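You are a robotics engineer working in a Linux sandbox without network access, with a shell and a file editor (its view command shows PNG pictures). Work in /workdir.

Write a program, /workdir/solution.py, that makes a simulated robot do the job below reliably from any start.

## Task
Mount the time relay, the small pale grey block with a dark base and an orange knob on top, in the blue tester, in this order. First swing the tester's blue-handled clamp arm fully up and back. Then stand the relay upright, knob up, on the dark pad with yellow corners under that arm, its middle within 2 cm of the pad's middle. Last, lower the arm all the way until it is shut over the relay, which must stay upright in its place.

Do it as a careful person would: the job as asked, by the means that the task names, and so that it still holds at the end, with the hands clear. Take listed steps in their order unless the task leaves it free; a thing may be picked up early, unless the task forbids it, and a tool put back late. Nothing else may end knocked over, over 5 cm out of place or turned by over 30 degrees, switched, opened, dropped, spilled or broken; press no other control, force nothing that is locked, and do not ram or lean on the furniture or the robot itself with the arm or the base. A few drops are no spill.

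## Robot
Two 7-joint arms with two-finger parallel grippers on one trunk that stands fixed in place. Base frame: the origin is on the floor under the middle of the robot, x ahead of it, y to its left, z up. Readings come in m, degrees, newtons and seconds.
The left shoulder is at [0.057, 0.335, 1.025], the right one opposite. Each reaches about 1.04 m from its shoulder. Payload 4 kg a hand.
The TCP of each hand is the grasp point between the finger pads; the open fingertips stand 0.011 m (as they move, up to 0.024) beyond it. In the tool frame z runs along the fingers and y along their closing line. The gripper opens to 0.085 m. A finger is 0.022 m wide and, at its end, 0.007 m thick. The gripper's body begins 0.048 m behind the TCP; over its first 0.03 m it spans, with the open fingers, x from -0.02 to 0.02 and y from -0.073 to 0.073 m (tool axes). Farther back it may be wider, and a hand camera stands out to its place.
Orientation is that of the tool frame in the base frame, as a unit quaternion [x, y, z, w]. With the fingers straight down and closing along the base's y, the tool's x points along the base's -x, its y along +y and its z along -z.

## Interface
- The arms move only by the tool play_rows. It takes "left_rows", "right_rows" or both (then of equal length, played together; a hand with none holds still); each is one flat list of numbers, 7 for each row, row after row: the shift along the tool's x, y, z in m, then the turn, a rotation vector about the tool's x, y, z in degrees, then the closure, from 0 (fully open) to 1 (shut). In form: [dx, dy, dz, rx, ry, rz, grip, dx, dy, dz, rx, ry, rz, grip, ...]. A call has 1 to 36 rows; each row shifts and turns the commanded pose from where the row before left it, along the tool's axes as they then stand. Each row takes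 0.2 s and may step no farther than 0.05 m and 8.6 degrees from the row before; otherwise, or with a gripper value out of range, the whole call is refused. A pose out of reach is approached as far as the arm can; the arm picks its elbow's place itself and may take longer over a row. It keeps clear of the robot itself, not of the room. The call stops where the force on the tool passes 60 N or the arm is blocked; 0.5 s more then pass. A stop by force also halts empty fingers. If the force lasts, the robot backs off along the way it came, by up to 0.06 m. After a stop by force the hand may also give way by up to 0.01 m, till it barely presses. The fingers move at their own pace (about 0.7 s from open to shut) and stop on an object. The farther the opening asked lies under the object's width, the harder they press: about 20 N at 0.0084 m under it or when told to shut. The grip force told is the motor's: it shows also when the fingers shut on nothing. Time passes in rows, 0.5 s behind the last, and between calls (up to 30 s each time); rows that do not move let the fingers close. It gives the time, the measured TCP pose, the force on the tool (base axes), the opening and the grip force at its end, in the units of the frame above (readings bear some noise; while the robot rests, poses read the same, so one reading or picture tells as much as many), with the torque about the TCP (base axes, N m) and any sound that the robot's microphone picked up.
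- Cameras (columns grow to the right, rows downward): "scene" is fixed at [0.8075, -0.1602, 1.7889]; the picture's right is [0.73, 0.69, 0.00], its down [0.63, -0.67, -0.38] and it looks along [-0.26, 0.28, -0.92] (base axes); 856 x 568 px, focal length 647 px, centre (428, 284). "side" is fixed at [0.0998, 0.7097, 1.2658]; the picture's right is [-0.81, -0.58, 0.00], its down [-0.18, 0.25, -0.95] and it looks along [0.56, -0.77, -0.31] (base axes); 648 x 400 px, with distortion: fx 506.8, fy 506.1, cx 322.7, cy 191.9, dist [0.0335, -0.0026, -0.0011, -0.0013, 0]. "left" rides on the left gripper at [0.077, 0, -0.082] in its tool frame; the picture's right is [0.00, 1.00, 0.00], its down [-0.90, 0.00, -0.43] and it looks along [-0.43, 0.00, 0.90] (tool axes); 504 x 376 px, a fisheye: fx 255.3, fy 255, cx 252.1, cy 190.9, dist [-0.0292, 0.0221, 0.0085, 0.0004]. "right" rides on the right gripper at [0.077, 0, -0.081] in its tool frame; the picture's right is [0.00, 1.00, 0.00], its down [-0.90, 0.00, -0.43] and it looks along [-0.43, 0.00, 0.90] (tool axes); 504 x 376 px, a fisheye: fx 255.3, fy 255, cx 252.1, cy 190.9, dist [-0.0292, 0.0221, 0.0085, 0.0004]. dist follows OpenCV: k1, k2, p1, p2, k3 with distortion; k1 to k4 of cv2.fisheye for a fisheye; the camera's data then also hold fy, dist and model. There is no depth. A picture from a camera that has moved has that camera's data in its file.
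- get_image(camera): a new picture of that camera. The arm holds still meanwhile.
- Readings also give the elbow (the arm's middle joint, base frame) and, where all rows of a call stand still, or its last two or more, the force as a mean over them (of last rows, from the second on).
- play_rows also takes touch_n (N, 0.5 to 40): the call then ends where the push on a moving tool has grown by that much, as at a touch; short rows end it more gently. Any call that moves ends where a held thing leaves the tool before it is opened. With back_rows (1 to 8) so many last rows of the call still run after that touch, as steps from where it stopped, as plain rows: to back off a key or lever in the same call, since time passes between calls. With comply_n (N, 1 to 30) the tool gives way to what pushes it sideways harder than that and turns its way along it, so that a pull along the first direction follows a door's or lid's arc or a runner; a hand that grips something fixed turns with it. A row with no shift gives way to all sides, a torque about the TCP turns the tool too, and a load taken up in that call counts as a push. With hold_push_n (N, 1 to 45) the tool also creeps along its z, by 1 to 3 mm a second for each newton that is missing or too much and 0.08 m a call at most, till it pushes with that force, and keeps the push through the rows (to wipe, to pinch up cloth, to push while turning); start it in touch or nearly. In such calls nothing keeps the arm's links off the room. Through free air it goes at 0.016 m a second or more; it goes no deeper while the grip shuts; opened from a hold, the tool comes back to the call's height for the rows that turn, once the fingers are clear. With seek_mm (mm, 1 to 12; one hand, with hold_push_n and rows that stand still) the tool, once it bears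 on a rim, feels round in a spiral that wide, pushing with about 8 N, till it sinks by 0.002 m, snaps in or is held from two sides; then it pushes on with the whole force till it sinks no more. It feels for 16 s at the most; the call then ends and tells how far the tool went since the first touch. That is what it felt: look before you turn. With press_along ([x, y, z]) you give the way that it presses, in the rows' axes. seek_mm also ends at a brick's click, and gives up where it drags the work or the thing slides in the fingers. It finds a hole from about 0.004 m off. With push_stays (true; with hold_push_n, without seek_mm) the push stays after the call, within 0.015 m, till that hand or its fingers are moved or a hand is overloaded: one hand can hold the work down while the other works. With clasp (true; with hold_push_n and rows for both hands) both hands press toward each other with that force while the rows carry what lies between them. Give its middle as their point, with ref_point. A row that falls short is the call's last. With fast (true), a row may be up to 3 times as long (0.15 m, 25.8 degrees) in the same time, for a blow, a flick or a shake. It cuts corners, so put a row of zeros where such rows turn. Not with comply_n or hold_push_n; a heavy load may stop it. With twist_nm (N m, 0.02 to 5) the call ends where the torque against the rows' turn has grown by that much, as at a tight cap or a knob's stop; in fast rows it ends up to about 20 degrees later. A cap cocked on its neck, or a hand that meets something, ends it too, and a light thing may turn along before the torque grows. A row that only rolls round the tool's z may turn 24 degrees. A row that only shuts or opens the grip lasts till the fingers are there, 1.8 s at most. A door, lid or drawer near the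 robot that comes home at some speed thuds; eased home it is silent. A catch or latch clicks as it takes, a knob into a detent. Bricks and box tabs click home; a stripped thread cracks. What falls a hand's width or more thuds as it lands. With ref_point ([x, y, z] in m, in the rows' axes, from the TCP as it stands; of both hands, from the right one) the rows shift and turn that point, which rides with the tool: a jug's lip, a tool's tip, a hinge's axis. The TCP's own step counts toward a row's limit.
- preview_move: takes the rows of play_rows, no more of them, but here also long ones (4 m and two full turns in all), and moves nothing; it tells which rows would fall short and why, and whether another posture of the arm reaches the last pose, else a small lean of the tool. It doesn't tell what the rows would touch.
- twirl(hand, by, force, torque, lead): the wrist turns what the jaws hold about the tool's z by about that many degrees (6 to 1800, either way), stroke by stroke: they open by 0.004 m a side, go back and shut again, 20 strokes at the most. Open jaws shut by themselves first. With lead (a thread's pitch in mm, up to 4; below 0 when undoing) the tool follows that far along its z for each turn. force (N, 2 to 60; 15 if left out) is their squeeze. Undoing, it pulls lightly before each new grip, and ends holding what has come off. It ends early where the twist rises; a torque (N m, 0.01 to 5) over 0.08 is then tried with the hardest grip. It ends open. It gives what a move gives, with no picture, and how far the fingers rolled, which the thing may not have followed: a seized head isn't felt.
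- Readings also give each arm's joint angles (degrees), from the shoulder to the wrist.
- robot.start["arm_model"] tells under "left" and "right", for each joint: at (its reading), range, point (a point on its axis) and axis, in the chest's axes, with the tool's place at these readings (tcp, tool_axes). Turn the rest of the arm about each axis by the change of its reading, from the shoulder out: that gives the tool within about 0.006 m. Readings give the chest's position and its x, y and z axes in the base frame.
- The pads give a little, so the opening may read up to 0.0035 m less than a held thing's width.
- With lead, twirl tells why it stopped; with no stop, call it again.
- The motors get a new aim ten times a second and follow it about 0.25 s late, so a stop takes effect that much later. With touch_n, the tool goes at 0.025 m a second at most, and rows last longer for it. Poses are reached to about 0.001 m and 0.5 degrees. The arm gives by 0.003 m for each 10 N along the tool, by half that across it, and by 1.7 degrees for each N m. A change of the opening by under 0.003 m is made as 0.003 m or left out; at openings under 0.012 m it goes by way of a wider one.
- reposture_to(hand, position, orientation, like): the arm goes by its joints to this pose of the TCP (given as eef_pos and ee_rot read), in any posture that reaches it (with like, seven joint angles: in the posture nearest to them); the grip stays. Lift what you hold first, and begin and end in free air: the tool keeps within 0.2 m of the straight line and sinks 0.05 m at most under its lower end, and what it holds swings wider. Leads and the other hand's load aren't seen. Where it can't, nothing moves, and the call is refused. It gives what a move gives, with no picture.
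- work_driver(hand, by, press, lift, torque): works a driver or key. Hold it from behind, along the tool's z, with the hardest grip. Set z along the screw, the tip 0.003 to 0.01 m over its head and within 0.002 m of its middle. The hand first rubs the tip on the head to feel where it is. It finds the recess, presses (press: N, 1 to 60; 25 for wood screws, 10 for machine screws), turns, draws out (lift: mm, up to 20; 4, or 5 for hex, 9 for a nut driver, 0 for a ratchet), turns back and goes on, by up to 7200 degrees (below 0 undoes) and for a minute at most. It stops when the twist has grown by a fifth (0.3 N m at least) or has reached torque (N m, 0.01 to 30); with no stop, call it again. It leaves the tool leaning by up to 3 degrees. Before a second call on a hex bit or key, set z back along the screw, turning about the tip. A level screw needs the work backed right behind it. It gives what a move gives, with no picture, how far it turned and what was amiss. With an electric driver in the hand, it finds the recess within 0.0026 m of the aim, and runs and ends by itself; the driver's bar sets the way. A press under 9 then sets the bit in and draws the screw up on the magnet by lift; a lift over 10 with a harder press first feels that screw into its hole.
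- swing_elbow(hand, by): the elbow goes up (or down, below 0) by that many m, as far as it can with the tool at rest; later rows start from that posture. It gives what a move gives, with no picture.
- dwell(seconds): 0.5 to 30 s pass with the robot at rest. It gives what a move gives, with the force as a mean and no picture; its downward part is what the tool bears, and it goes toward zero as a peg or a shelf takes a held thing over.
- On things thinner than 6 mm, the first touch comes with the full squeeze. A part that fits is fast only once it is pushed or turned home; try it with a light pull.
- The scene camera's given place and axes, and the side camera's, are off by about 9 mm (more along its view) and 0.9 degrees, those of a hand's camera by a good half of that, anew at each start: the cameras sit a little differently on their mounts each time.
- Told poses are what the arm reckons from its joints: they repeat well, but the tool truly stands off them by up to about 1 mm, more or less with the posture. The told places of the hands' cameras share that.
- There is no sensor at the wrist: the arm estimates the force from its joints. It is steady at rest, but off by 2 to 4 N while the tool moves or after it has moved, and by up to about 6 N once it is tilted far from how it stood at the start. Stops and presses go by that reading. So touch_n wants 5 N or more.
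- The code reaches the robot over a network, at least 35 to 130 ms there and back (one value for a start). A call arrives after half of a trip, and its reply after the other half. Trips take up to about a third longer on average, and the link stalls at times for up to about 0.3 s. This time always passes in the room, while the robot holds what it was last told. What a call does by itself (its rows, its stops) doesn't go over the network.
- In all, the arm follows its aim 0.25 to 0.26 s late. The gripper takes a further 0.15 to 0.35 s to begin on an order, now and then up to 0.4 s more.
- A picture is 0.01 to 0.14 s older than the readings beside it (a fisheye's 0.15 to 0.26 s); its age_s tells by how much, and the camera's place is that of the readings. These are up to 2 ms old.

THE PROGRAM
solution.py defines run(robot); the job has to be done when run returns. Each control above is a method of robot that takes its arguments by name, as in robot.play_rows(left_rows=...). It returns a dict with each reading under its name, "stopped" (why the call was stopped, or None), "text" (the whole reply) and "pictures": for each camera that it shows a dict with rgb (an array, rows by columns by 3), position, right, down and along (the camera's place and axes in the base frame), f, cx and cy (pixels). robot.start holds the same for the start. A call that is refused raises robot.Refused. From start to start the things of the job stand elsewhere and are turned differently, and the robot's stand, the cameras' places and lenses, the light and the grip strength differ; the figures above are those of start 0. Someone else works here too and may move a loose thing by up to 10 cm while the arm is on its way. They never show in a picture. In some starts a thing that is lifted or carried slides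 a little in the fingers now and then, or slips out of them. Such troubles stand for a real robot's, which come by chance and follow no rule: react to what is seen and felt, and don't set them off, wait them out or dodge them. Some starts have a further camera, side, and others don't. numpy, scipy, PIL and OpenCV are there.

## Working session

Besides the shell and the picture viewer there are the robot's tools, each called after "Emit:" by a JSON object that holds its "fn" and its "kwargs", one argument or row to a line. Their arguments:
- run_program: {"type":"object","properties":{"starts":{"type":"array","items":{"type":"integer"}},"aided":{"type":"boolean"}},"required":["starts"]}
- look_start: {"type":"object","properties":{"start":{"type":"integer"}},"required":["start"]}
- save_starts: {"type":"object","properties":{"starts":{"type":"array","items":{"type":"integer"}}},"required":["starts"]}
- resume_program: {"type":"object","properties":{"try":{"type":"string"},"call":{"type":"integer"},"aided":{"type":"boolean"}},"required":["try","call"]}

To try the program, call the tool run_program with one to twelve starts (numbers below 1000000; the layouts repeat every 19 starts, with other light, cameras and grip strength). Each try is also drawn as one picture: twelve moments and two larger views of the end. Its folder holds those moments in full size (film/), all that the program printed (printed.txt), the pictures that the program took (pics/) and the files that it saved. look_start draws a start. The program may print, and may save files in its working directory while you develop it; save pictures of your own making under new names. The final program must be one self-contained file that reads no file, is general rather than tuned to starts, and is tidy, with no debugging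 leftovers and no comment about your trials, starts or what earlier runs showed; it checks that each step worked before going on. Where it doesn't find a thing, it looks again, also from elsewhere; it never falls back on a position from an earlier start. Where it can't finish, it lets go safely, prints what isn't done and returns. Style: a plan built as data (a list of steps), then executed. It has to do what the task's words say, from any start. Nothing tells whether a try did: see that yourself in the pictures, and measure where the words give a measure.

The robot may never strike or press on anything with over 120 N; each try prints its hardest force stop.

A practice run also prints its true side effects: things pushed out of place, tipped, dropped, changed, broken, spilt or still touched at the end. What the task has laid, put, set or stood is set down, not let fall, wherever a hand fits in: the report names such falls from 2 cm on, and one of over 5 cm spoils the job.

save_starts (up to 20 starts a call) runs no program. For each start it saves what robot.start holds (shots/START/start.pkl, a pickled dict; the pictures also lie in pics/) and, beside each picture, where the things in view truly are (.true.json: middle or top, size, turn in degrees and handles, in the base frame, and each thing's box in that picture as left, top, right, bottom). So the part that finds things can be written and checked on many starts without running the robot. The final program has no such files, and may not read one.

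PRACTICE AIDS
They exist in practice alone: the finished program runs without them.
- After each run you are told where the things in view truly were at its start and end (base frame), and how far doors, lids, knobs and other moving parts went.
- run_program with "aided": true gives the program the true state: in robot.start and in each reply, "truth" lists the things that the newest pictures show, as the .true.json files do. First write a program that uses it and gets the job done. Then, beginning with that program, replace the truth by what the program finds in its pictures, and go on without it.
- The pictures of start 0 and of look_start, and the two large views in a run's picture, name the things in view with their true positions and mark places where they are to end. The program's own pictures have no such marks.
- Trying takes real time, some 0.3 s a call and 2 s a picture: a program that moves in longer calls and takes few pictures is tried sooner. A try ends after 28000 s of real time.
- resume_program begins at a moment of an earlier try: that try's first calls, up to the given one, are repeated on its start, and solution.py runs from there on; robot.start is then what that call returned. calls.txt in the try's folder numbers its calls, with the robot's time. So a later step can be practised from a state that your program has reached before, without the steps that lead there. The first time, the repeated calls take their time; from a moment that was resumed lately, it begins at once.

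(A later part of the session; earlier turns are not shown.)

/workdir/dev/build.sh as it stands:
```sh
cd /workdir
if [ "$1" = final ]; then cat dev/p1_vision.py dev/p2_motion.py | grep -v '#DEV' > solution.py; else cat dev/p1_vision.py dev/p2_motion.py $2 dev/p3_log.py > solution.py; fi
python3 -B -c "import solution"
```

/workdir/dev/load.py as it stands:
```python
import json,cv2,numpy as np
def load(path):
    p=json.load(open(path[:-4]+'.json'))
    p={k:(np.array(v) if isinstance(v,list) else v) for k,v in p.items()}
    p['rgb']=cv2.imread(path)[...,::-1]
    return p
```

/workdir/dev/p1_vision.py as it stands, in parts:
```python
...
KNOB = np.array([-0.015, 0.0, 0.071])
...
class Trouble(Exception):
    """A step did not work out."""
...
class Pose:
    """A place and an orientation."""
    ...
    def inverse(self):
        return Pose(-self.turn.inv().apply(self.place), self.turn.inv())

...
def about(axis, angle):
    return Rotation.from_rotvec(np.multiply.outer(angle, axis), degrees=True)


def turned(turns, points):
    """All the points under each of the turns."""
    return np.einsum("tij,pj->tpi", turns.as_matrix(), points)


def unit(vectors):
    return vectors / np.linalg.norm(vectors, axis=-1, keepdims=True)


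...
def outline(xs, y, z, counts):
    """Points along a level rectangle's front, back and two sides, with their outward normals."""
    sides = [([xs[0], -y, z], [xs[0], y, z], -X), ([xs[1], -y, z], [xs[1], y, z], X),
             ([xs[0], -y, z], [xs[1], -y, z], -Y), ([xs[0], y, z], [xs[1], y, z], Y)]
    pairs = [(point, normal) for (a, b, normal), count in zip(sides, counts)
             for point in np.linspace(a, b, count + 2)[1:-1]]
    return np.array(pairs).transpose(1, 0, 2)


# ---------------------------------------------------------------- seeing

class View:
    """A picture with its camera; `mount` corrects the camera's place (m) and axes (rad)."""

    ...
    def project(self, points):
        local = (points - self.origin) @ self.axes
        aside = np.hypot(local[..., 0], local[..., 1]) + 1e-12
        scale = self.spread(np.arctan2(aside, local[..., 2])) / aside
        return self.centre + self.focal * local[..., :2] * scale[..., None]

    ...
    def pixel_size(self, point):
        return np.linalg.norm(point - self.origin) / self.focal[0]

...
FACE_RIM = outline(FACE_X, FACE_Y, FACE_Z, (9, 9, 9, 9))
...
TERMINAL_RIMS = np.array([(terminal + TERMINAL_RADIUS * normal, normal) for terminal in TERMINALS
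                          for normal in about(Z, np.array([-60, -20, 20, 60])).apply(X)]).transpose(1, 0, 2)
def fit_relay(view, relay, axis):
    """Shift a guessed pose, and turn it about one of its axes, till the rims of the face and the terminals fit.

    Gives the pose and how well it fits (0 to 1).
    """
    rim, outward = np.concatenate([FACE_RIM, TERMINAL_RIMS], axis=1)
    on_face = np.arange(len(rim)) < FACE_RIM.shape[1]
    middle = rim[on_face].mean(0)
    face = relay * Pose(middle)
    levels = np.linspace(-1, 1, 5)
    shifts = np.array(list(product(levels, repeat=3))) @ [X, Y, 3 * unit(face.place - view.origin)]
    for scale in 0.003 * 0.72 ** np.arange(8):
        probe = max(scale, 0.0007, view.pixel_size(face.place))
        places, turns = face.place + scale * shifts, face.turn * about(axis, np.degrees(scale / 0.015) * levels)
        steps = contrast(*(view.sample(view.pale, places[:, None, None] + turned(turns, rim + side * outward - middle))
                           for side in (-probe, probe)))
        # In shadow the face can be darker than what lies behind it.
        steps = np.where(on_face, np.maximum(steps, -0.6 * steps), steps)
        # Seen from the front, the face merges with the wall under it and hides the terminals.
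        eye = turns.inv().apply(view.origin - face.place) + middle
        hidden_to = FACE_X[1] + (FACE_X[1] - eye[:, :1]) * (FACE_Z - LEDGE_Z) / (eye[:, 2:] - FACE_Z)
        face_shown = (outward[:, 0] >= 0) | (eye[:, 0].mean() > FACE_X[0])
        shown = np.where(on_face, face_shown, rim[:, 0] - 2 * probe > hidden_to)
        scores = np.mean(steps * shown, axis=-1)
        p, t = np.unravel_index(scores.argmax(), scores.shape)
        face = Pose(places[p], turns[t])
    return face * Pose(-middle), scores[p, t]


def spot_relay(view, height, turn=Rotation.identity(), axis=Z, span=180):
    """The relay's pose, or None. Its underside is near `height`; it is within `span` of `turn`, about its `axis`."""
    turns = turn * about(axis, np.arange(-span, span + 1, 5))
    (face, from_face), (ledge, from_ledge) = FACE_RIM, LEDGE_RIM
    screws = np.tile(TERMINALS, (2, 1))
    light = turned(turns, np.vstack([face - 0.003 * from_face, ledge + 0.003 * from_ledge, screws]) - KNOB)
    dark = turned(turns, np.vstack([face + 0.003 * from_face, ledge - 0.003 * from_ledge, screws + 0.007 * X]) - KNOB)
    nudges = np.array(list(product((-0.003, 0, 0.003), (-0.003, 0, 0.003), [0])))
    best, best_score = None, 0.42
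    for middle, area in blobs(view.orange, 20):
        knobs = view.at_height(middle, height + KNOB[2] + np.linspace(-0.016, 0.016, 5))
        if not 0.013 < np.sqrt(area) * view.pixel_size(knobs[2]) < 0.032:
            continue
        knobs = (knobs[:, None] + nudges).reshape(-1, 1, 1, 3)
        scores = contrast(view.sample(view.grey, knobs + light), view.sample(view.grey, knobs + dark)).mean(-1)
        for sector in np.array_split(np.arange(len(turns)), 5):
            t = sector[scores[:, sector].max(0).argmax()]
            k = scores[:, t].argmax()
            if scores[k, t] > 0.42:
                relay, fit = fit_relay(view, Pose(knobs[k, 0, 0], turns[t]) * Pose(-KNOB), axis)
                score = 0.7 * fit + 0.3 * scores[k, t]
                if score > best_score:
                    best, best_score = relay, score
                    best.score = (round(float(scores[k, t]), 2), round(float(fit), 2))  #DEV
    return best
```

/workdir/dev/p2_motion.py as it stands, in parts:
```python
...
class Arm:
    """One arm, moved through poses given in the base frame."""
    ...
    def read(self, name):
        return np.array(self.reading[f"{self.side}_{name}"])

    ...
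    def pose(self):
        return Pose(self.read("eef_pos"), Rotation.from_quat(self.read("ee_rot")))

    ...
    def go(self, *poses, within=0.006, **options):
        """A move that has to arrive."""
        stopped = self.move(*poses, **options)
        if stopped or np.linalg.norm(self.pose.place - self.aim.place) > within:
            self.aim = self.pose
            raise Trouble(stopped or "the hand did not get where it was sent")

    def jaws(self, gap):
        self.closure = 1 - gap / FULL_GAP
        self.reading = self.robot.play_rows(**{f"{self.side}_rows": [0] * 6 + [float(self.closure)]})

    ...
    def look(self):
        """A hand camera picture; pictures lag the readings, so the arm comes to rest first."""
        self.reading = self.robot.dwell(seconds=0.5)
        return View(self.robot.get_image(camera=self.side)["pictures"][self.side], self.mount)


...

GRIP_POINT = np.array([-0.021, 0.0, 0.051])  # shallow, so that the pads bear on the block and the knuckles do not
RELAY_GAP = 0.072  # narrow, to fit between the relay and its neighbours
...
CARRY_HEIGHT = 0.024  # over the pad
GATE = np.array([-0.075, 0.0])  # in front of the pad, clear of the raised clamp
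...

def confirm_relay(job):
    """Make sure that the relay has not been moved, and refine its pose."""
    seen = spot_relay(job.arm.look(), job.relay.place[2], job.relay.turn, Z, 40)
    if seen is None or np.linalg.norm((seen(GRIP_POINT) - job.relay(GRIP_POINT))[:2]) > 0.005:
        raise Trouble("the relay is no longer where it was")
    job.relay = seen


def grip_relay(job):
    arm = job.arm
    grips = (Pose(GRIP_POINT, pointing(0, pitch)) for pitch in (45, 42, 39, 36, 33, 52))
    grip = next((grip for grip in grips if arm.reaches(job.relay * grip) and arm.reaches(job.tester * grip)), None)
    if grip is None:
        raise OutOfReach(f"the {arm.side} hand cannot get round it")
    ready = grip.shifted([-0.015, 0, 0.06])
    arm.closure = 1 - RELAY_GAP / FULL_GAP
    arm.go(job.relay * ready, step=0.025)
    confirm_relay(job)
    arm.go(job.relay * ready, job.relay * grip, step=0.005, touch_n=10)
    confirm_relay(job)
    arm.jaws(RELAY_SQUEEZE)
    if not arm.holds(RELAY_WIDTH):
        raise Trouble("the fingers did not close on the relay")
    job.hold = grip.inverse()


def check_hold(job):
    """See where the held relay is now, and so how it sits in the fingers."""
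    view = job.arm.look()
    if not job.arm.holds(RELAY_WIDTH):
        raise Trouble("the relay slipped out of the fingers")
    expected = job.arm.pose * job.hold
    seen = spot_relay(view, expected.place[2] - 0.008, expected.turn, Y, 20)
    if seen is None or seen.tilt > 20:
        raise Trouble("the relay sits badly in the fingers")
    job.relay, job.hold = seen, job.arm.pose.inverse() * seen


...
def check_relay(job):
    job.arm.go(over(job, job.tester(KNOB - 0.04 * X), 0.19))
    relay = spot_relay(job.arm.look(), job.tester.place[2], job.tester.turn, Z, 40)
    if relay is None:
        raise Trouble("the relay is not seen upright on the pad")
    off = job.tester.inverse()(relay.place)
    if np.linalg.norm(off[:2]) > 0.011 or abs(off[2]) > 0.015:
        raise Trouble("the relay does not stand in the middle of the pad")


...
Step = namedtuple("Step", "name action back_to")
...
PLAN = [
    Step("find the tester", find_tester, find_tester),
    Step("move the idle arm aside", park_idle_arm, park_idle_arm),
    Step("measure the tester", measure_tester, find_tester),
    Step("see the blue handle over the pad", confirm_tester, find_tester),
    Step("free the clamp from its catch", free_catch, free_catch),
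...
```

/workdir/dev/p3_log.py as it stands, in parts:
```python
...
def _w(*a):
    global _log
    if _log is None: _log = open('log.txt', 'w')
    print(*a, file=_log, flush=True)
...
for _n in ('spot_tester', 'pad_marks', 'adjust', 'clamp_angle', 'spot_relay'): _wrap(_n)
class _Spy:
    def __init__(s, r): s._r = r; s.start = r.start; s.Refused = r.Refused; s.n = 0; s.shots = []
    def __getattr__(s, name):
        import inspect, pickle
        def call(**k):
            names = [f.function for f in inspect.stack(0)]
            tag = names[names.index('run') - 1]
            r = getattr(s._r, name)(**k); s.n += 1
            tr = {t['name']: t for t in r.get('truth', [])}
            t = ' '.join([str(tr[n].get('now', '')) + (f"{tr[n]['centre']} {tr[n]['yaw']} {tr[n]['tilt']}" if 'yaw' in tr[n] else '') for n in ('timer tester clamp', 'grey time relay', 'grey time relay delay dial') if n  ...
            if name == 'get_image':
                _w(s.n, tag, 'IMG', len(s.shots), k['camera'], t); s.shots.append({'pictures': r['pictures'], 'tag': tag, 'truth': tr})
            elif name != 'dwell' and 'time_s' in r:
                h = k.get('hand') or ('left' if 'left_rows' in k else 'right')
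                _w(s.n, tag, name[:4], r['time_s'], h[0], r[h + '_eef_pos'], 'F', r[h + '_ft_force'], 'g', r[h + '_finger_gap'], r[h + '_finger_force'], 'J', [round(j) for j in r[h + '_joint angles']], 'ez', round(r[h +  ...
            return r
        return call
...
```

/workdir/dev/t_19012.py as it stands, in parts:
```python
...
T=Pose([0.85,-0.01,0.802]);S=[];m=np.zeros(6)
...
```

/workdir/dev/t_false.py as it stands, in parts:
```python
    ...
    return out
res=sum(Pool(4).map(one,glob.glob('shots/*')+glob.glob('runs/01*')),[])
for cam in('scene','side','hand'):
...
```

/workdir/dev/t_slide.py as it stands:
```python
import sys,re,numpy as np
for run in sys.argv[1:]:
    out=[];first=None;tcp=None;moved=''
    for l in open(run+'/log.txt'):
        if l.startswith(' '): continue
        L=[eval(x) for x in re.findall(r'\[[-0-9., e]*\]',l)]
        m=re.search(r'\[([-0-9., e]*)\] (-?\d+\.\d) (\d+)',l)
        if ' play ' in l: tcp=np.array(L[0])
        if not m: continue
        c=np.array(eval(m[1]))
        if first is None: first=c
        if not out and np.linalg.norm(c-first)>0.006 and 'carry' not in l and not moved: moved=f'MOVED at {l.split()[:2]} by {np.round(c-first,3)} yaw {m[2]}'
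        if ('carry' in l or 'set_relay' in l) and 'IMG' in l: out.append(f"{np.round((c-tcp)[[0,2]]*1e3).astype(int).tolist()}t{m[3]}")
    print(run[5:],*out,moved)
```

```bash
cd /workdir && python3 - <<'E'
def sub(s,old,new):
    assert s.count(old)==1,old
    return s.replace(old,new)
p='dev/p1_vision.py'; s=open(p).read()
s=sub(s,'''def turned(turns, points):''','''def around(turn, axis, span):
    """The orientations within a span of one, about one of its own axes."""
    return turn * about(axis, np.arange(-span, span + 1, 5))


def turned(turns, points):''')
s=sub(s,'''.transpose(1, 0, 2)


def fit_relay(view, relay, axis):
    """Shift a guessed pose, and turn it about one of its axes, till''','''.transpose(1, 0, 2)
# The relay may face any way, and stand level or lean on the edge of a tester's base plate.
STANCES = Rotation.from_euler("ZYX", list(product(range(-180, 180, 5), (-11, 0, 11), range(-16, 17, 8))), degrees=True)


def fit_relay(view, relay, axes):
    """Shift a guessed pose, and turn it about the given axes, till''')
s=sub(s,"for scale in 0.003 * 0.72 ** np.arange(8):","for scale, axis in product(0.003 * 0.72 ** np.arange(8), axes):")
s=sub(s,'''def spot_relay(view, height, turn=Rotation.identity(), axis=Z, span=180):
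    """The relay's pose, or None. Its underside is near `height`; it is within `span` of `turn`, about its `axis`."""
    turns = turn * about(axis, np.arange(-span, span + 1, 5))
''','''def spot_relay(view, height, turns=STANCES, axes=(Z, Y, X)):
    """The relay's pose, or None. Its underside is near `height`; the best of the `turns` is refined about `axes`."""
''')
s=sub(s,"Pose(-KNOB), axis)","Pose(-KNOB), axes)")
open(p,'w').write(s)
p='dev/p2_motion.py'; s=open(p).read()
s=sub(s,"job.relay.place[2], job.relay.turn, Z, 40)","job.relay.place[2], around(job.relay.turn, Z, 40))")
s=sub(s,"expected.turn, Y, 20)","around(expected.turn, Y, 20), [Y])")
s=sub(s,"seen.tilt > 20","(expected.inverse() * seen).tilt > 20")
s=sub(s,"job.tester.turn, Z, 40)","around(job.tester.turn, Z, 40), [Z])")
open(p,'w').write(s)
E
cat > dev/t_lean.py <<'E'
import os; os.environ['OMP_NUM_THREADS']=os.environ['OPENBLAS_NUM_THREADS']='1'
import sys,pickle,re,numpy as np,glob,collections,time
from multiprocessing import Pool
sys.path.insert(0,'/workdir/dev'); sys.dont_write_bytecode=True
from p1_vision import *
np.set_printoptions(suppress=True,linewidth=150)
G=np.array([-0.021,0,0.051])
def true_pose(T):
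    t, d = T['grey time relay'], T['grey time relay delay dial']
    z = -unit(np.array(d['axis'])); y = -about(Z, t['yaw']).apply(X); y = unit(y - Z * (y @ z) / z[2])
    return Pose(t['centre'], Rotation.from_matrix(np.column_stack([np.cross(y, z), y, z]))) * Pose([0, 0, -0.03])
def items(run):
    l=[x for x in open(run+'/log.txt') if '> adjust' in x][-1]; m=np.array(eval(re.findall(r'\[[^\]]*\]',l)[1]))
    for i,s in enumerate(pickle.load(open(run+'/shots.pkl','rb'))[:75]):
        cam,p=list(s['pictures'].items())[0]
        if s['tag'] in('_leans','find_relay','grip_relay','_grip') and cam in('left','right') and {'grey time relay','grey time relay delay dial'}<=set(s['truth']):
            yield run[5:],i,p,m,true_pose(s['truth'])
def one(a):
    run,i,p,m,t=a; v=View(p,m); d=np.linalg.norm(t(KNOB)-v.origin); rng=np.random.default_rng(i)
    kind='grip' if d<0.12 else 'ready' if d<0.175 else 'top' if np.linalg.norm((t(KNOB)-v.origin)[:2])<0.03 and d<0.25 else 'near' if d<0.25 else 'far'
    t0=time.process_time()
    if kind in('grip','ready'): r=spot_relay(v,t.place[2]+rng.uniform(-.004,.004),around(t.turn*Rotation.from_rotvec(rng.uniform(-3,3,3),degrees=True),Z,40))
    else: r=spot_relay(v,0.795)
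    return run,i,kind+('_lean' if t.tilt>3 else ''),t.tilt,None if r is None else np.array([*(r(G)-t(G))*1e3,*(t.inverse()*r).turn.as_rotvec(degrees=True),*r.score,time.process_time()-t0])
if __name__=='__main__':
    res=Pool(4).map(one,[x for r in sys.argv[1:] for x in items(r)],chunksize=4)
    S=collections.defaultdict(list);N=collections.Counter()
    for run,i,k,tilt,e in res:
        if e is None:
            N[k]+=1
            if k[:3] not in('far',): print(run,i,k,round(tilt),None)
            continue
        S[k].append(e)
        if k[:3] not in('far','nea') and (np.abs(e[:2]).max()>4 or abs(e[2])>10 or np.abs(e[3:6]).max()>5): print(run,i,k,round(tilt),e.round(2))
    for k,e in sorted(S.items()): print(k,len(e),'none',N[k],'\n  min',np.min(e,0).round(2),'\n  med',np.median(e,0).round(2),'\n  max',np.max(e,0).round(2))
E
nproc; python3 dev/t_19012.py; time python3 dev/t_lean.py runs/019_* runs/012_*
```

```text
2
[ 0.85050669 -0.00979347  0.80230455] [-0.00105515  0.00504108 -0.00220089  0.00687017 -0.0008305   0.00050474] 0.18821350434069561
070 (array([0.7293, 0.0952, 0.8317]), array([0.7062, 0.0937, 0.8503]), array([ 3.9, -6.2, -0.2]), (0.91, 0.9))
073 (array([0.7289, 0.0955, 0.8298]), array([0.7052, 0.0939, 0.8476]), array([ 3.2, -8.2,  0.7]), (0.9, 0.9))
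077 (array([0.7299, 0.0952, 0.8261]), array([0.7059, 0.0937, 0.8435]), array([ 3.6, -9.1, -0.2]), (0.79, 0.86))
090 (array([ 0.7636, -0.0099,  0.8338]), array([ 0.7387, -0.0085,  0.85  ]), array([ -5.7, -11.8,   2.9]), (0.78, 0.88))
094 (array([ 0.7641, -0.0099,  0.8337]), array([ 0.7393, -0.0083,  0.85  ]), array([ -5. , -11.7,   1.8]), (0.79, 0.88))
097 (array([ 0.7635, -0.0101,  0.8326]), array([ 0.7384, -0.0086,  0.8484]), array([ -5.1, -12.7,   2. ]), (0.77, 0.88))
100 (array([ 0.7626, -0.0105,  0.8347]), array([ 0.7376, -0.0089,  0.8507]), array([ -4.2, -12.4,   0.8]), (0.74, 0.72))
104 (array([ 0.764 , -0.0101,  0.8339]), array([ 0.7392, -0.0085,  0.8501]), array([ -5. , -11.9,   1.8]), (0.77, 0.87))
107 (array([ 0.7632, -0.0103,  0.8332]), array([ 0.7383, -0.0085,  0.8492]), array([ -5. , -12.3,   1. ]), (0.79, 0.89))
114 (array([ 0.7639, -0.0101,  0.8334]), array([ 0.7393, -0.0085,  0.8499]), array([ -5. , -11.2,   1.6]), (0.78, 0.87))
118 (array([ 0.7636, -0.0103,  0.8324]), array([ 0.7386, -0.0086,  0.8484]), array([ -5.1, -12.5,   1.5]), (0.77, 0.88))
019_start208 49 ready_lean 19 [ 0.72  1.18 -0.98  2.57  5.05  0.83  0.77  0.64  0.41]
019_start210 21 ready_lean 14 [-1.67  0.89  5.09  2.77  5.05  0.51  0.8   0.64  0.38]
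019_start215 22 ready_lean 14 [1.29 0.66 2.5  3.21 5.43 0.77 0.84 0.66 0.26]
019_start215 35 grip_lean 7 [-5.03 -1.64 18.24 -4.06  2.39 -0.01  0.76  0.53  0.27]
019_start218 61 top_lean 16 [-0.91 -0.36  3.52  4.19  5.   -0.13  0.75  0.75  1.96]
012_start17 9 top 0 [ 0.38  0.55 11.37 -0.    2.95  0.    0.8   0.86  1.9 ]
012_start22 7 near 0 None
012_start22 9 top 0 [ 1.17  0.04 10.12 -0.    3.54  0.    0.85  0.83  2.57]
012_start26 7 near 0 None
012_start29 7 near 0 None
012_start30 7 near 0 None
012_start31 7 near 0 None
012_start34 7 near 0 None
012_start35 12 top 0 [-0.65  0.03 10.61  0.    2.98 -0.    0.84  0.82  1.8 ]
far 5 none 8 
  min [-14.57  -3.08   1.35  -7.86  -5.64  -0.6    0.53   0.54   1.17] 
  med [-1.39 -0.01 14.23 -1.56  2.06  2.38  0.55  0.7   2.8 ] 
  max [ 1.61 10.38 25.43  2.39  5.3  90.57  0.8   0.74  3.28]
grip 18 none 0 
  min [-1.71 -1.11 -1.7  -0.78 -0.46 -0.66  0.55  0.76  0.24] 
  med [-0.72 -0.18  0.33 -0.08  0.21  0.1   0.66  0.82  0.3 ] 
  max [1.27 1.15 2.75 0.6  1.32 1.12 0.72 0.89 0.42]
grip_lean 61 none 0 
  min [-5.03 -1.64 -1.64 -4.06 -0.26 -1.08  0.56  0.53  0.23] 
  med [-0.27 -0.45 -0.25  0.1   0.66 -0.04  0.67  0.81  0.27] 
  max [ 2.01  1.18 18.24  3.38  4.87  1.45  0.83  0.88  0.55]
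near 6 none 6 
  min [-9.62 -1.02  2.27 -8.92 -1.56 -1.75  0.45  0.54  1.55] 
  med [-2.5   0.86  6.   -2.68  0.38 -0.56  0.8   0.66  2.49] 
  max [ 0.99 11.08 20.08  0.66  2.01  0.97  0.82  0.69  2.98]
near_lean 48 none 0 
  min [-3.79 -1.65 -1.72 -1.6  -1.87 -1.75  0.6   0.55  1.06] 
  med [-1.57 -0.16  5.06  0.47  1.51 -0.02  0.8   0.68  2.05] 
  max [ 13.86   1.53   7.77   5.98   5.18 179.53   0.92   0.91   3.56]
ready 19 none 0 
  min [-2.22 -0.91  1.09 -0.66  0.22 -1.42  0.68  0.67  0.25] 
  med [-1.13  0.32  4.13  0.27  0.84 -0.16  0.8   0.73  0.35] 
  max [1.03 1.49 8.11 1.08 1.95 0.19 0.85 0.89 0.41]
ready_lean 78 none 0 
  min [-3.06 -2.15 -2.56 -0.96 -3.86 -1.2   0.62  0.52  0.22] 
  med [-1.13 -0.29  2.92  0.29  1.14  0.01  0.8   0.72  0.36] 
  max [2.75 1.7  5.95 4.11 5.43 1.24 0.9  0.91 0.41]
top 21 none 0 
  min [-0.95 -1.34  5.19 -0.8   1.65 -1.01  0.72  0.71  1.03] 
  med [-0.    0.1   7.08 -0.    2.61  0.    0.84  0.87  2.29] 
  max [ 2.42  1.5  11.37  1.01  3.54  0.59  0.87  0.93  2.81]
top_lean 63 none 0 
  min [-1.15 -1.05  2.36 -1.43  1.32 -1.12  0.71  0.71  1.07] 
  med [-0.1  -0.1   5.36  1.3   3.37  0.36  0.82  0.83  1.96] 
  max [2.31 1.36 9.63 4.19 5.   2.   0.92 0.91 3.08]
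real	3m8.742s
user	5m30.532s
sys	0m35.784s
```

```bash
cd /workdir && python3 dev/t_slide.py runs/011_* runs/012_* | cut -c1-150; cp dev/p1_vision.py /tmp/p1_a.py; python3 - <<'E'
p='dev/p1_vision.py'; s=open(p).read()
old='''        probe = max(scale, 0.0007, view.pixel_size(face.place))
'''
new='''        pixel = view.pixel_size(face.place)
        probe = max(scale, 0.0007, pixel)
        sides = np.array([-probe, probe]) + 0.7 * pixel  # blur makes pale things look larger
'''
assert old in s; s=s.replace(old,new).replace("for side in (-probe, probe)))","for side in sides))")
open(p,'w').write(s)
E
sed -i 's/Pool(4)/Pool(2)/' dev/t_lean.py; python3 dev/t_lean.py runs/019_* runs/012_* runs/011_* | grep -v 'near 0 None'
```

```text
011_start0 [22, -22]t0 [22, -28]t6 [20, -30]t2 [21, -29]t2 
011_start13 [20, -24]t0 [20, -25]t0 [20, -25]t0 
011_start14 [20, -26]t0 [21, -33]t1 [21, -32]t1 
011_start16 [22, -24]t0 [22, -24]t1 [21, -24]t1 
011_start17 [19, -28]t0 [20, -26]t0 [22, -26]t0 [22, -27]t0 
011_start18 [19, -28]t0 [19, -26]t0 [19, -27]t0 
011_start2 [22, -24]t0 [23, -24]t1 [23, -23]t0 
011_start4 [21, -25]t0 [21, -25]t0 [21, -24]t0 
011_start5 [20, -26]t0 [21, -26]t0 [22, -25]t0 [21, -25]t1 
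011_start6 [21, -24]t0 [21, -24]t0 [25, -25]t6 [22, -28]t0 [21, -28]t0 
011_start8 [22, -27]t0 [23, -27]t0 [24, -26]t0 
011_start9 [22, -24]t0 [22, -22]t0 [23, -22]t0 
012_start0 [20, -24]t0 [21, -25]t0 [21, -24]t0 [22, -24]t0 
012_start1 [21, -28]t0 [22, -29]t1 [22, -29]t1 
012_start17 [24, -28]t0 [23, -27]t1 [23, -28]t1 
012_start22 [22, -29]t0 [22, -28]t0 [22, -28]t0 
012_start26 [21, -26]t0 [20, -25]t0 [21, -25]t0 
012_start29 [21, -24]t0 [21, -23]t0 [21, -23]t1 MOVED at ['45', 'grip_relay'] by [-0.014 -0.027  0.   ] yaw -95.0
012_start30 [20, -24]t0 [21, -23]t0 [12, -41]t0 
012_start31 [22, -25]t0 [13, -45]t7 [11, -46]t3 
012_start33 [21, -21]t0 [22, -23]t0 [22, -23]t0 [22, -22]t0 
012_start34 [21, -44]t0 [21, -44]t0 [20, -46]t3 
012_start35 [22, -27]t0 [22, -26]t1 [23, -26]t1 MOVED at ['40', 'grip_relay'] by [ 0.024 -0.049  0.   ] yaw -98.0
012_start36 [21, -25]t0 [21, -24]t0 [22, -24]t0 
019_start215 35 grip_lean 7 [-5.1   1.53 18.66 -8.52  2.64 -1.1   0.76  0.57  0.23]
far 5 none 18 
  min [-12.56  -6.77  -4.65  -7.79  -5.66  -1.2    0.53   0.54   0.95] 
  med [-0.38  6.61  3.09 -4.13  1.77  1.68  0.55  0.7   2.53] 
  max [ 4.95  8.81 16.64  1.97  4.15 88.47  0.8   0.74  3.05]
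grip 32 none 0 
  min [-1.39 -1.32 -2.68 -0.89 -0.41 -0.68  0.55  0.73  0.2 ] 
  med [-0.45 -0.17 -0.58  0.05  0.08  0.17  0.66  0.83  0.29] 
  max [1.97 2.1  1.84 0.89 0.74 1.23 0.77 0.9  0.37]
grip_lean 63 none 0 
  min [-5.1  -1.73 -3.5  -8.52 -0.33 -1.48  0.57  0.57  0.21] 
  med [-0.22 -0.43 -1.26  0.06  0.6  -0.1   0.67  0.81  0.24] 
  max [ 2.43  1.53 18.66  2.57  4.99  0.98  0.83  0.89  0.47]
near 7 none 8 
  min [-8.42 -0.92 -1.65 -8.13 -1.14 -1.28  0.45  0.56  0.96] 
  med [-1.74 -0.08  2.87 -0.16  0.74 -0.66  0.8   0.67  2.19] 
  max [ 1.    9.48 15.45  0.86  1.52  0.92  0.82  0.7   2.74]
near_lean 48 none 0 
  min [-5.66 -2.59 -5.12 -1.93 -4.53 -1.83  0.6   0.54  0.91] 
  med [-0.77 -0.17  1.64  0.46  1.31 -0.02  0.8   0.68  1.77] 
  max [ 14.68   0.98  13.9    5.01   5.56 179.36   0.92   0.91   3.2 ]
ready 33 none 0 
  min [-1.68 -1.02 -1.14 -0.67 -0.22 -1.41  0.52  0.66  0.21] 
  med [-0.55  0.25  1.52  0.09  0.8  -0.13  0.79  0.73  0.32] 
  max [1.48 1.79 5.64 1.08 1.95 0.85 0.85 0.89 0.34]
ready_lean 82 none 0 
  min [-1.81 -1.74 -4.12 -1.06 -3.07 -1.44  0.64  0.56  0.2 ] 
  med [-0.63 -0.29  0.27  0.1   1.07 -0.14  0.81  0.74  0.32] 
  max [2.54 1.11 3.46 3.84 3.56 1.12 0.9  0.91 0.4 ]
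top 37 none 0 
  min [-0.76 -1.4  -0.46 -0.8   1.08 -1.1   0.72  0.72  0.94] 
  med [0.14 0.33 2.78 0.14 2.15 0.   0.84 0.88 1.89] 
  max [2.56 2.12 7.62 1.12 3.09 0.79 0.87 0.93 2.73]
top_lean 65 none 0 
  min [-1.24 -1.01 -2.52 -1.85  1.01 -1.16  0.71  0.7   0.9 ] 
  med [-0.11 -0.03  0.85  1.    2.7   0.17  0.82  0.84  1.81] 
  max [2.49 1.29 5.27 2.81 4.55 1.47 0.92 0.92 2.71]
```

```bash
cd /workdir && cat > /tmp/o.py <<'E'
import sys; sys.path.insert(0,'/workdir/dev')
from t_lean import *
T=[]
for a in items('runs/019_start215'):
    if a[1] in(31,34,35):
        run,i,p,m,t=a;v=View(p,m);rng=np.random.default_rng(i)
        r=spot_relay(v,t.place[2]+rng.uniform(-.004,.004),around(t.turn*Rotation.from_rotvec(rng.uniform(-3,3,3),degrees=True),Z,40))
        im=cv2.resize(p['rgb'][...,::-1],None,fx=2,fy=2)
        for pose,c in((t,(0,255,0)),(r,(0,0,255))):
            for q in v.project(pose(np.concatenate([FACE_RIM,TERMINAL_RIMS],axis=1)[0])): cv2.circle(im,tuple(np.int32(q*2+.5).tolist()),1,c,-1)
        T.append(im[200:700,250:750]); print(i,t.turn.as_euler('ZYX',degrees=True),t.place,[one((run,k,p,m,t))[-1].round(1)[:6].tolist() for k in range(4)])
cv2.imwrite('/tmp/v.png',np.hstack(T))
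E
python3 /tmp/o.py
```

```text
31 [ -1.06120439 -13.89488507   0.25486655] [0.75720541 0.124      0.79987815] [[2.3, 0.4, -2.1, 0.3, 0.3, 0.5], [2.3, 0.6, -1.9, 0.1, 0.5, 0.4], [2.3, 0.2, -2.2, -0.5, 0.3, 0.9], [2.2, 0.5, -1.7, -0.2, 0.8, 0.5]]
34 [-0.98552324  0.1194513   6.91019977] [0.79       0.10060994 0.80121799] [[0.9, -0.1, -0.2, -0.8, 0.3, 0.5], [1.3, -0.1, -0.4, -0.8, 0.9, 0.8], [0.8, -0.1, 0.1, -0.9, 0.5, 0.8], [0.7, -0.0, 0.2, -0.8, 0.4, 0.5]]
35 [-0.98552324  0.1194513   6.91019977] [0.79       0.10060994 0.80121799] [[1.1, 0.2, -3.1, -0.3, -0.6, 0.7], [1.0, 0.1, -3.0, -0.8, -0.5, 1.0], [-4.9, 1.4, 16.5, -8.3, 1.5, -0.7], [-5.2, 1.6, 19.0, -7.9, 2.6, -1.6]]
```

View /tmp/v.png

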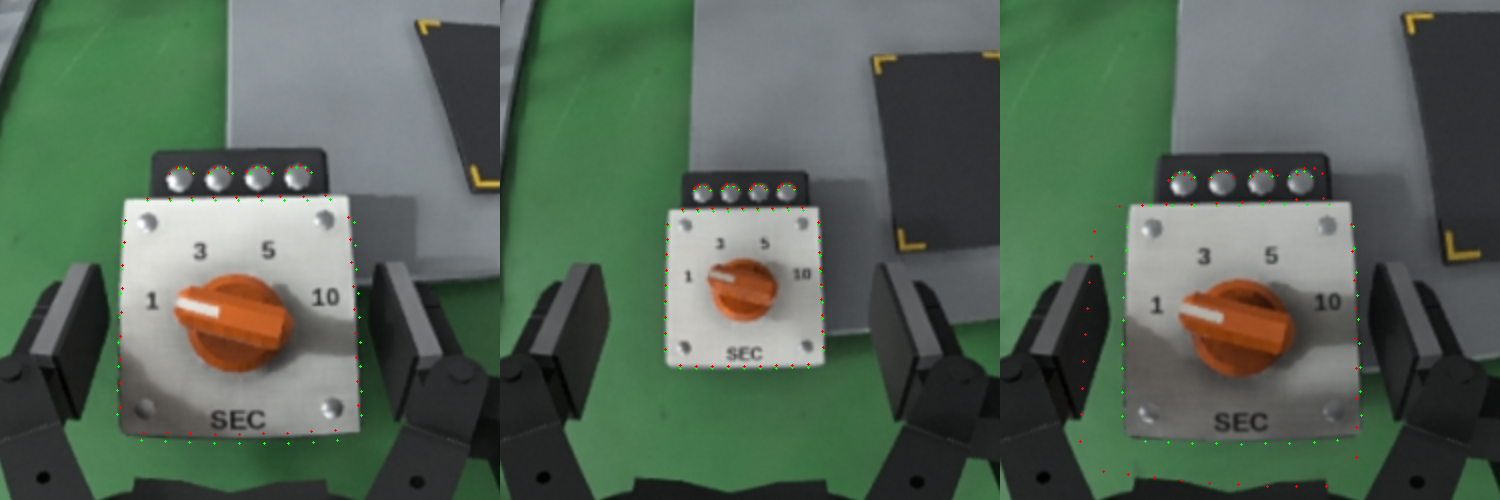

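```bash
cd /workdir && python3 - <<'E'
def sub(s,old,new):
    assert s.count(old)==1,old
    return s.replace(old,new)
p='dev/p1_vision.py'; s=open(p).read()
s=sub(s,'''def spot_relay(view, height, turns=STANCES, axes=(Z, Y, X)):
    """The relay's pose, or None. Its underside is near `height`; the best of the `turns` is refined about `axes`."""
''','''def spot_relay(view, height, turns=STANCES, axes=(Z, Y, X), leeway=0.016):
    """The relay's pose, or None.

    Its underside is sought within `leeway` of `height`; the best of the `turns` is refined about the `axes`.
    """
''')
s=sub(s,"np.linspace(-0.016, 0.016, 5)","np.linspace(-leeway, leeway, 5)")
open(p,'w').write(s)
p='dev/p2_motion.py'; s=open(p).read()
s=sub(s,"around(job.relay.turn, Z, 40))","around(job.relay.turn, Z, 40), leeway=0.004)")
s=sub(s,"[-0.021, 0.0, 0.051]","[-0.021, 0.0, 0.053]")
s=sub(s,'''        self.reading = self.robot.dwell(seconds=0.5)
''','''        self.reading = self.robot.dwell(seconds=0.5)
        self.aim = Pose(self.pose.place, self.aim.turn)  # rows are relative, so their small errors would add up
''')
open(p,'w').write(s)
p='dev/t_lean.py'; s=open(p).read()
s=sub(s,"Z,40))","Z,40),leeway=0.004)")
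s=sub(s,"rng.uniform(-.004,.004)","rng.uniform(-.004,.008)")
s=sub(s,"default_rng(i)","default_rng()")
s=sub(s,"    else: r=spot_relay(v,0.795)","    elif 'CLOSE' in os.environ: return run,i,'far',0,None\n    else: r=spot_relay(v,0.795)")
open(p,'w').write(s)
p='dev/p3_log.py'; s=open(p).read()
s=sub(s,"class _Spy:",'''_move = Arm.move
def _m(self, *a, **k):
    r = _move(self, *a, **k)
    _w('    > miss', np.round((self.pose.place - self.aim.place) * 1e3, 1).tolist(), np.round((self.pose.turn * self.aim.turn.inv()).as_rotvec(degrees=True), 2).tolist()); return r
Arm.move = _m
class _Spy:''')
open(p,'w').write(s)
E
CLOSE=1 python3 dev/t_lean.py runs/019_* runs/012_* runs/011_* runs/019_* runs/012_* runs/011_* runs/019_*
```

```text
019_start215 19 grip_lean 7 [-0.6  -0.01  5.01 -9.99  3.55 -8.34  0.72  0.53  0.22]
019_start208 50 grip_lean 18 [-0.74  1.01 -0.17  2.4   5.03 -0.09  0.67  0.73  0.33]
012_start29 16 grip 0 [  0.94  -0.39  -3.45  -1.5    4.71 -13.25   0.59   0.39   0.13]
019_start218 55 grip_lean 16 [-0.44  0.19  0.01  3.11  5.58 -0.85  0.71  0.69  0.24]
grip 68 none 0 
  min [ -1.56  -1.35  -3.45  -1.5   -0.54 -13.25   0.49   0.39   0.12] 
  med [-0.41 -0.01 -0.55  0.03  0.1   0.17  0.68  0.82  0.24] 
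  max [2.07 2.16 2.08 0.87 4.71 1.13 0.78 0.9  0.35]
grip_lean 187 none 0 
  min [-1.31 -1.74 -3.23 -9.99 -0.48 -8.34  0.45  0.53  0.12] 
  med [-0.2  -0.47 -1.4   0.06  0.51 -0.07  0.68  0.81  0.23] 
  max [2.39 1.4  5.01 3.11 5.58 1.24 0.83 0.89 0.41]
ready 71 none 0 
  min [-1.94 -1.17 -2.87 -0.51  0.07 -1.25  0.57  0.67  0.21] 
  med [-0.5   0.2   1.7   0.14  0.85 -0.1   0.81  0.73  0.33] 
  max [1.34 2.15 5.11 1.21 1.99 0.47 0.86 0.89 0.37]
ready_lean 242 none 0 
  min [-1.9  -2.03 -3.63 -1.33 -3.12 -2.03  0.59  0.55  0.2 ] 
  med [-0.59 -0.27  0.28  0.2   1.03 -0.07  0.8   0.74  0.31] 
  max [2.38 1.28 3.69 3.93 4.82 1.3  0.91 0.91 0.41]
```

```bash
cd /workdir && sed -i "s/Pool(4)/Pool(2)/; s#glob.glob('runs/01\*')#glob.glob('runs/01[12]*')#" dev/t_false.py && export OMP_NUM_THREADS=1 OPENBLAS_NUM_THREADS=1 && time timeout 570 python3 dev/t_false.py
```

```text
scene 57 coarse pct [0.49 0.57 0.74 0.77] fine [0.57 0.73 0.78 0.93]
side 27 coarse pct [0.43 0.44 0.48 0.54] fine [0.4  0.41 0.47 0.65]
hand 131 coarse pct [0.43 0.47 0.55 0.61] fine [0.41 0.48 0.57 0.63]
1
real	5m13.281s
user	9m3.195s
sys	0m58.414s
```

View /tmp/v.png

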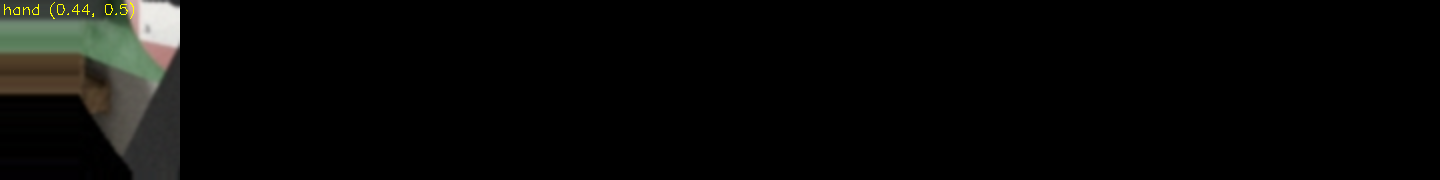

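```bash
cd /workdir && sed -i 's/leeway=0.004/leeway=0.007/' dev/p2_motion.py dev/t_lean.py && CLOSE=1 python3 dev/t_lean.py runs/019_* runs/012_* runs/011_* runs/019_* runs/012_* runs/011_* runs/019_* runs/012_* runs/011_*
```

```text
019_start208 50 grip_lean 18 [-0.69  1.19  0.05  2.73  5.07 -0.46  0.71  0.73  0.32]
grip 96 none 0 
  min [-1.49 -1.4  -3.1  -0.87 -0.5  -0.79  0.5   0.73  0.13] 
  med [-0.42  0.03 -0.44  0.11  0.06  0.05  0.69  0.83  0.24] 
  max [2.14 2.22 1.78 1.27 1.38 1.   0.77 0.9  0.35]
grip_lean 189 none 0 
  min [-1.28 -1.79 -3.58 -1.18 -0.53 -1.51  0.48  0.71  0.12] 
  med [-0.21 -0.51 -1.43  0.19  0.45 -0.07  0.68  0.81  0.23] 
  max [2.33 1.36 2.3  2.73 5.07 1.12 0.83 0.88 0.43]
ready 99 none 0 
  min [-1.79 -1.22 -2.26 -0.8   0.16 -1.13  0.51  0.66  0.22] 
  med [-0.56  0.16  1.72  0.03  0.77 -0.08  0.81  0.73  0.33] 
  max [1.47 2.08 5.52 0.97 2.   0.94 0.86 0.89 0.45]
ready_lean 246 none 0 
  min [-1.67 -1.89 -4.93 -1.47 -2.91 -1.59  0.44  0.55  0.22] 
  med [-0.63 -0.29  0.27  0.22  1.06 -0.09  0.81  0.73  0.32] 
  max [2.59 1.36 3.69 2.91 4.94 1.2  0.91 0.91 0.4 ]
```

```bash
cd /workdir && python3 - <<'E'
def sub(s,old,new):
    assert s.count(old)==1,old
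    return s.replace(old,new)
p='dev/p2_motion.py'; s=open(p).read()
s=sub(s,"def confirm_relay(job):","def confirm_relay(job, leeway):")
s=sub(s,"leeway=0.007)","leeway=leeway)")
s=sub(s,"step=0.025)\n    confirm_relay(job)","step=0.025)\n    confirm_relay(job, leeway=0.014)")
s=sub(s,"touch_n=10)\n    confirm_relay(job)","touch_n=10)\n    confirm_relay(job, leeway=0.007)")
open(p,'w').write(s)
E
cat > dev/lean2.py <<'E'


# ======== test harness: releases the relay over the plate's edges
TRIES = 30
_rng = np.random.default_rng()
_todo = [(-0.088, 0), (-0.11, 0.05), (-0.04, 0.143), (-0.06, 0.158), (-0.09, 0.135), (-0.07, 0.11), (-0.085, -0.05)]
def _drop(job):
    if not _todo: return
    x, y = np.array(_todo.pop(0)) + _rng.uniform(-0.006, 0.006, 2); arm = job.arm
    arm.go(job.tester * Pose([*GATE, CARRY_HEIGHT]) * job.hold.inverse(), job.tester * Pose([x, y, CARRY_HEIGHT], about(Z, _rng.uniform(-10, 10))) * job.hold.inverse(), step=0.02)
    arm.jaws(0.07)
    raise Trouble('H')
_i = [s.action for s in PLAN].index(set_relay_down)
PLAN.insert(_i, Step('-', _drop, find_relay))
E
bash dev/build.sh dev dev/lean2.py
```

```text
(no output)
```

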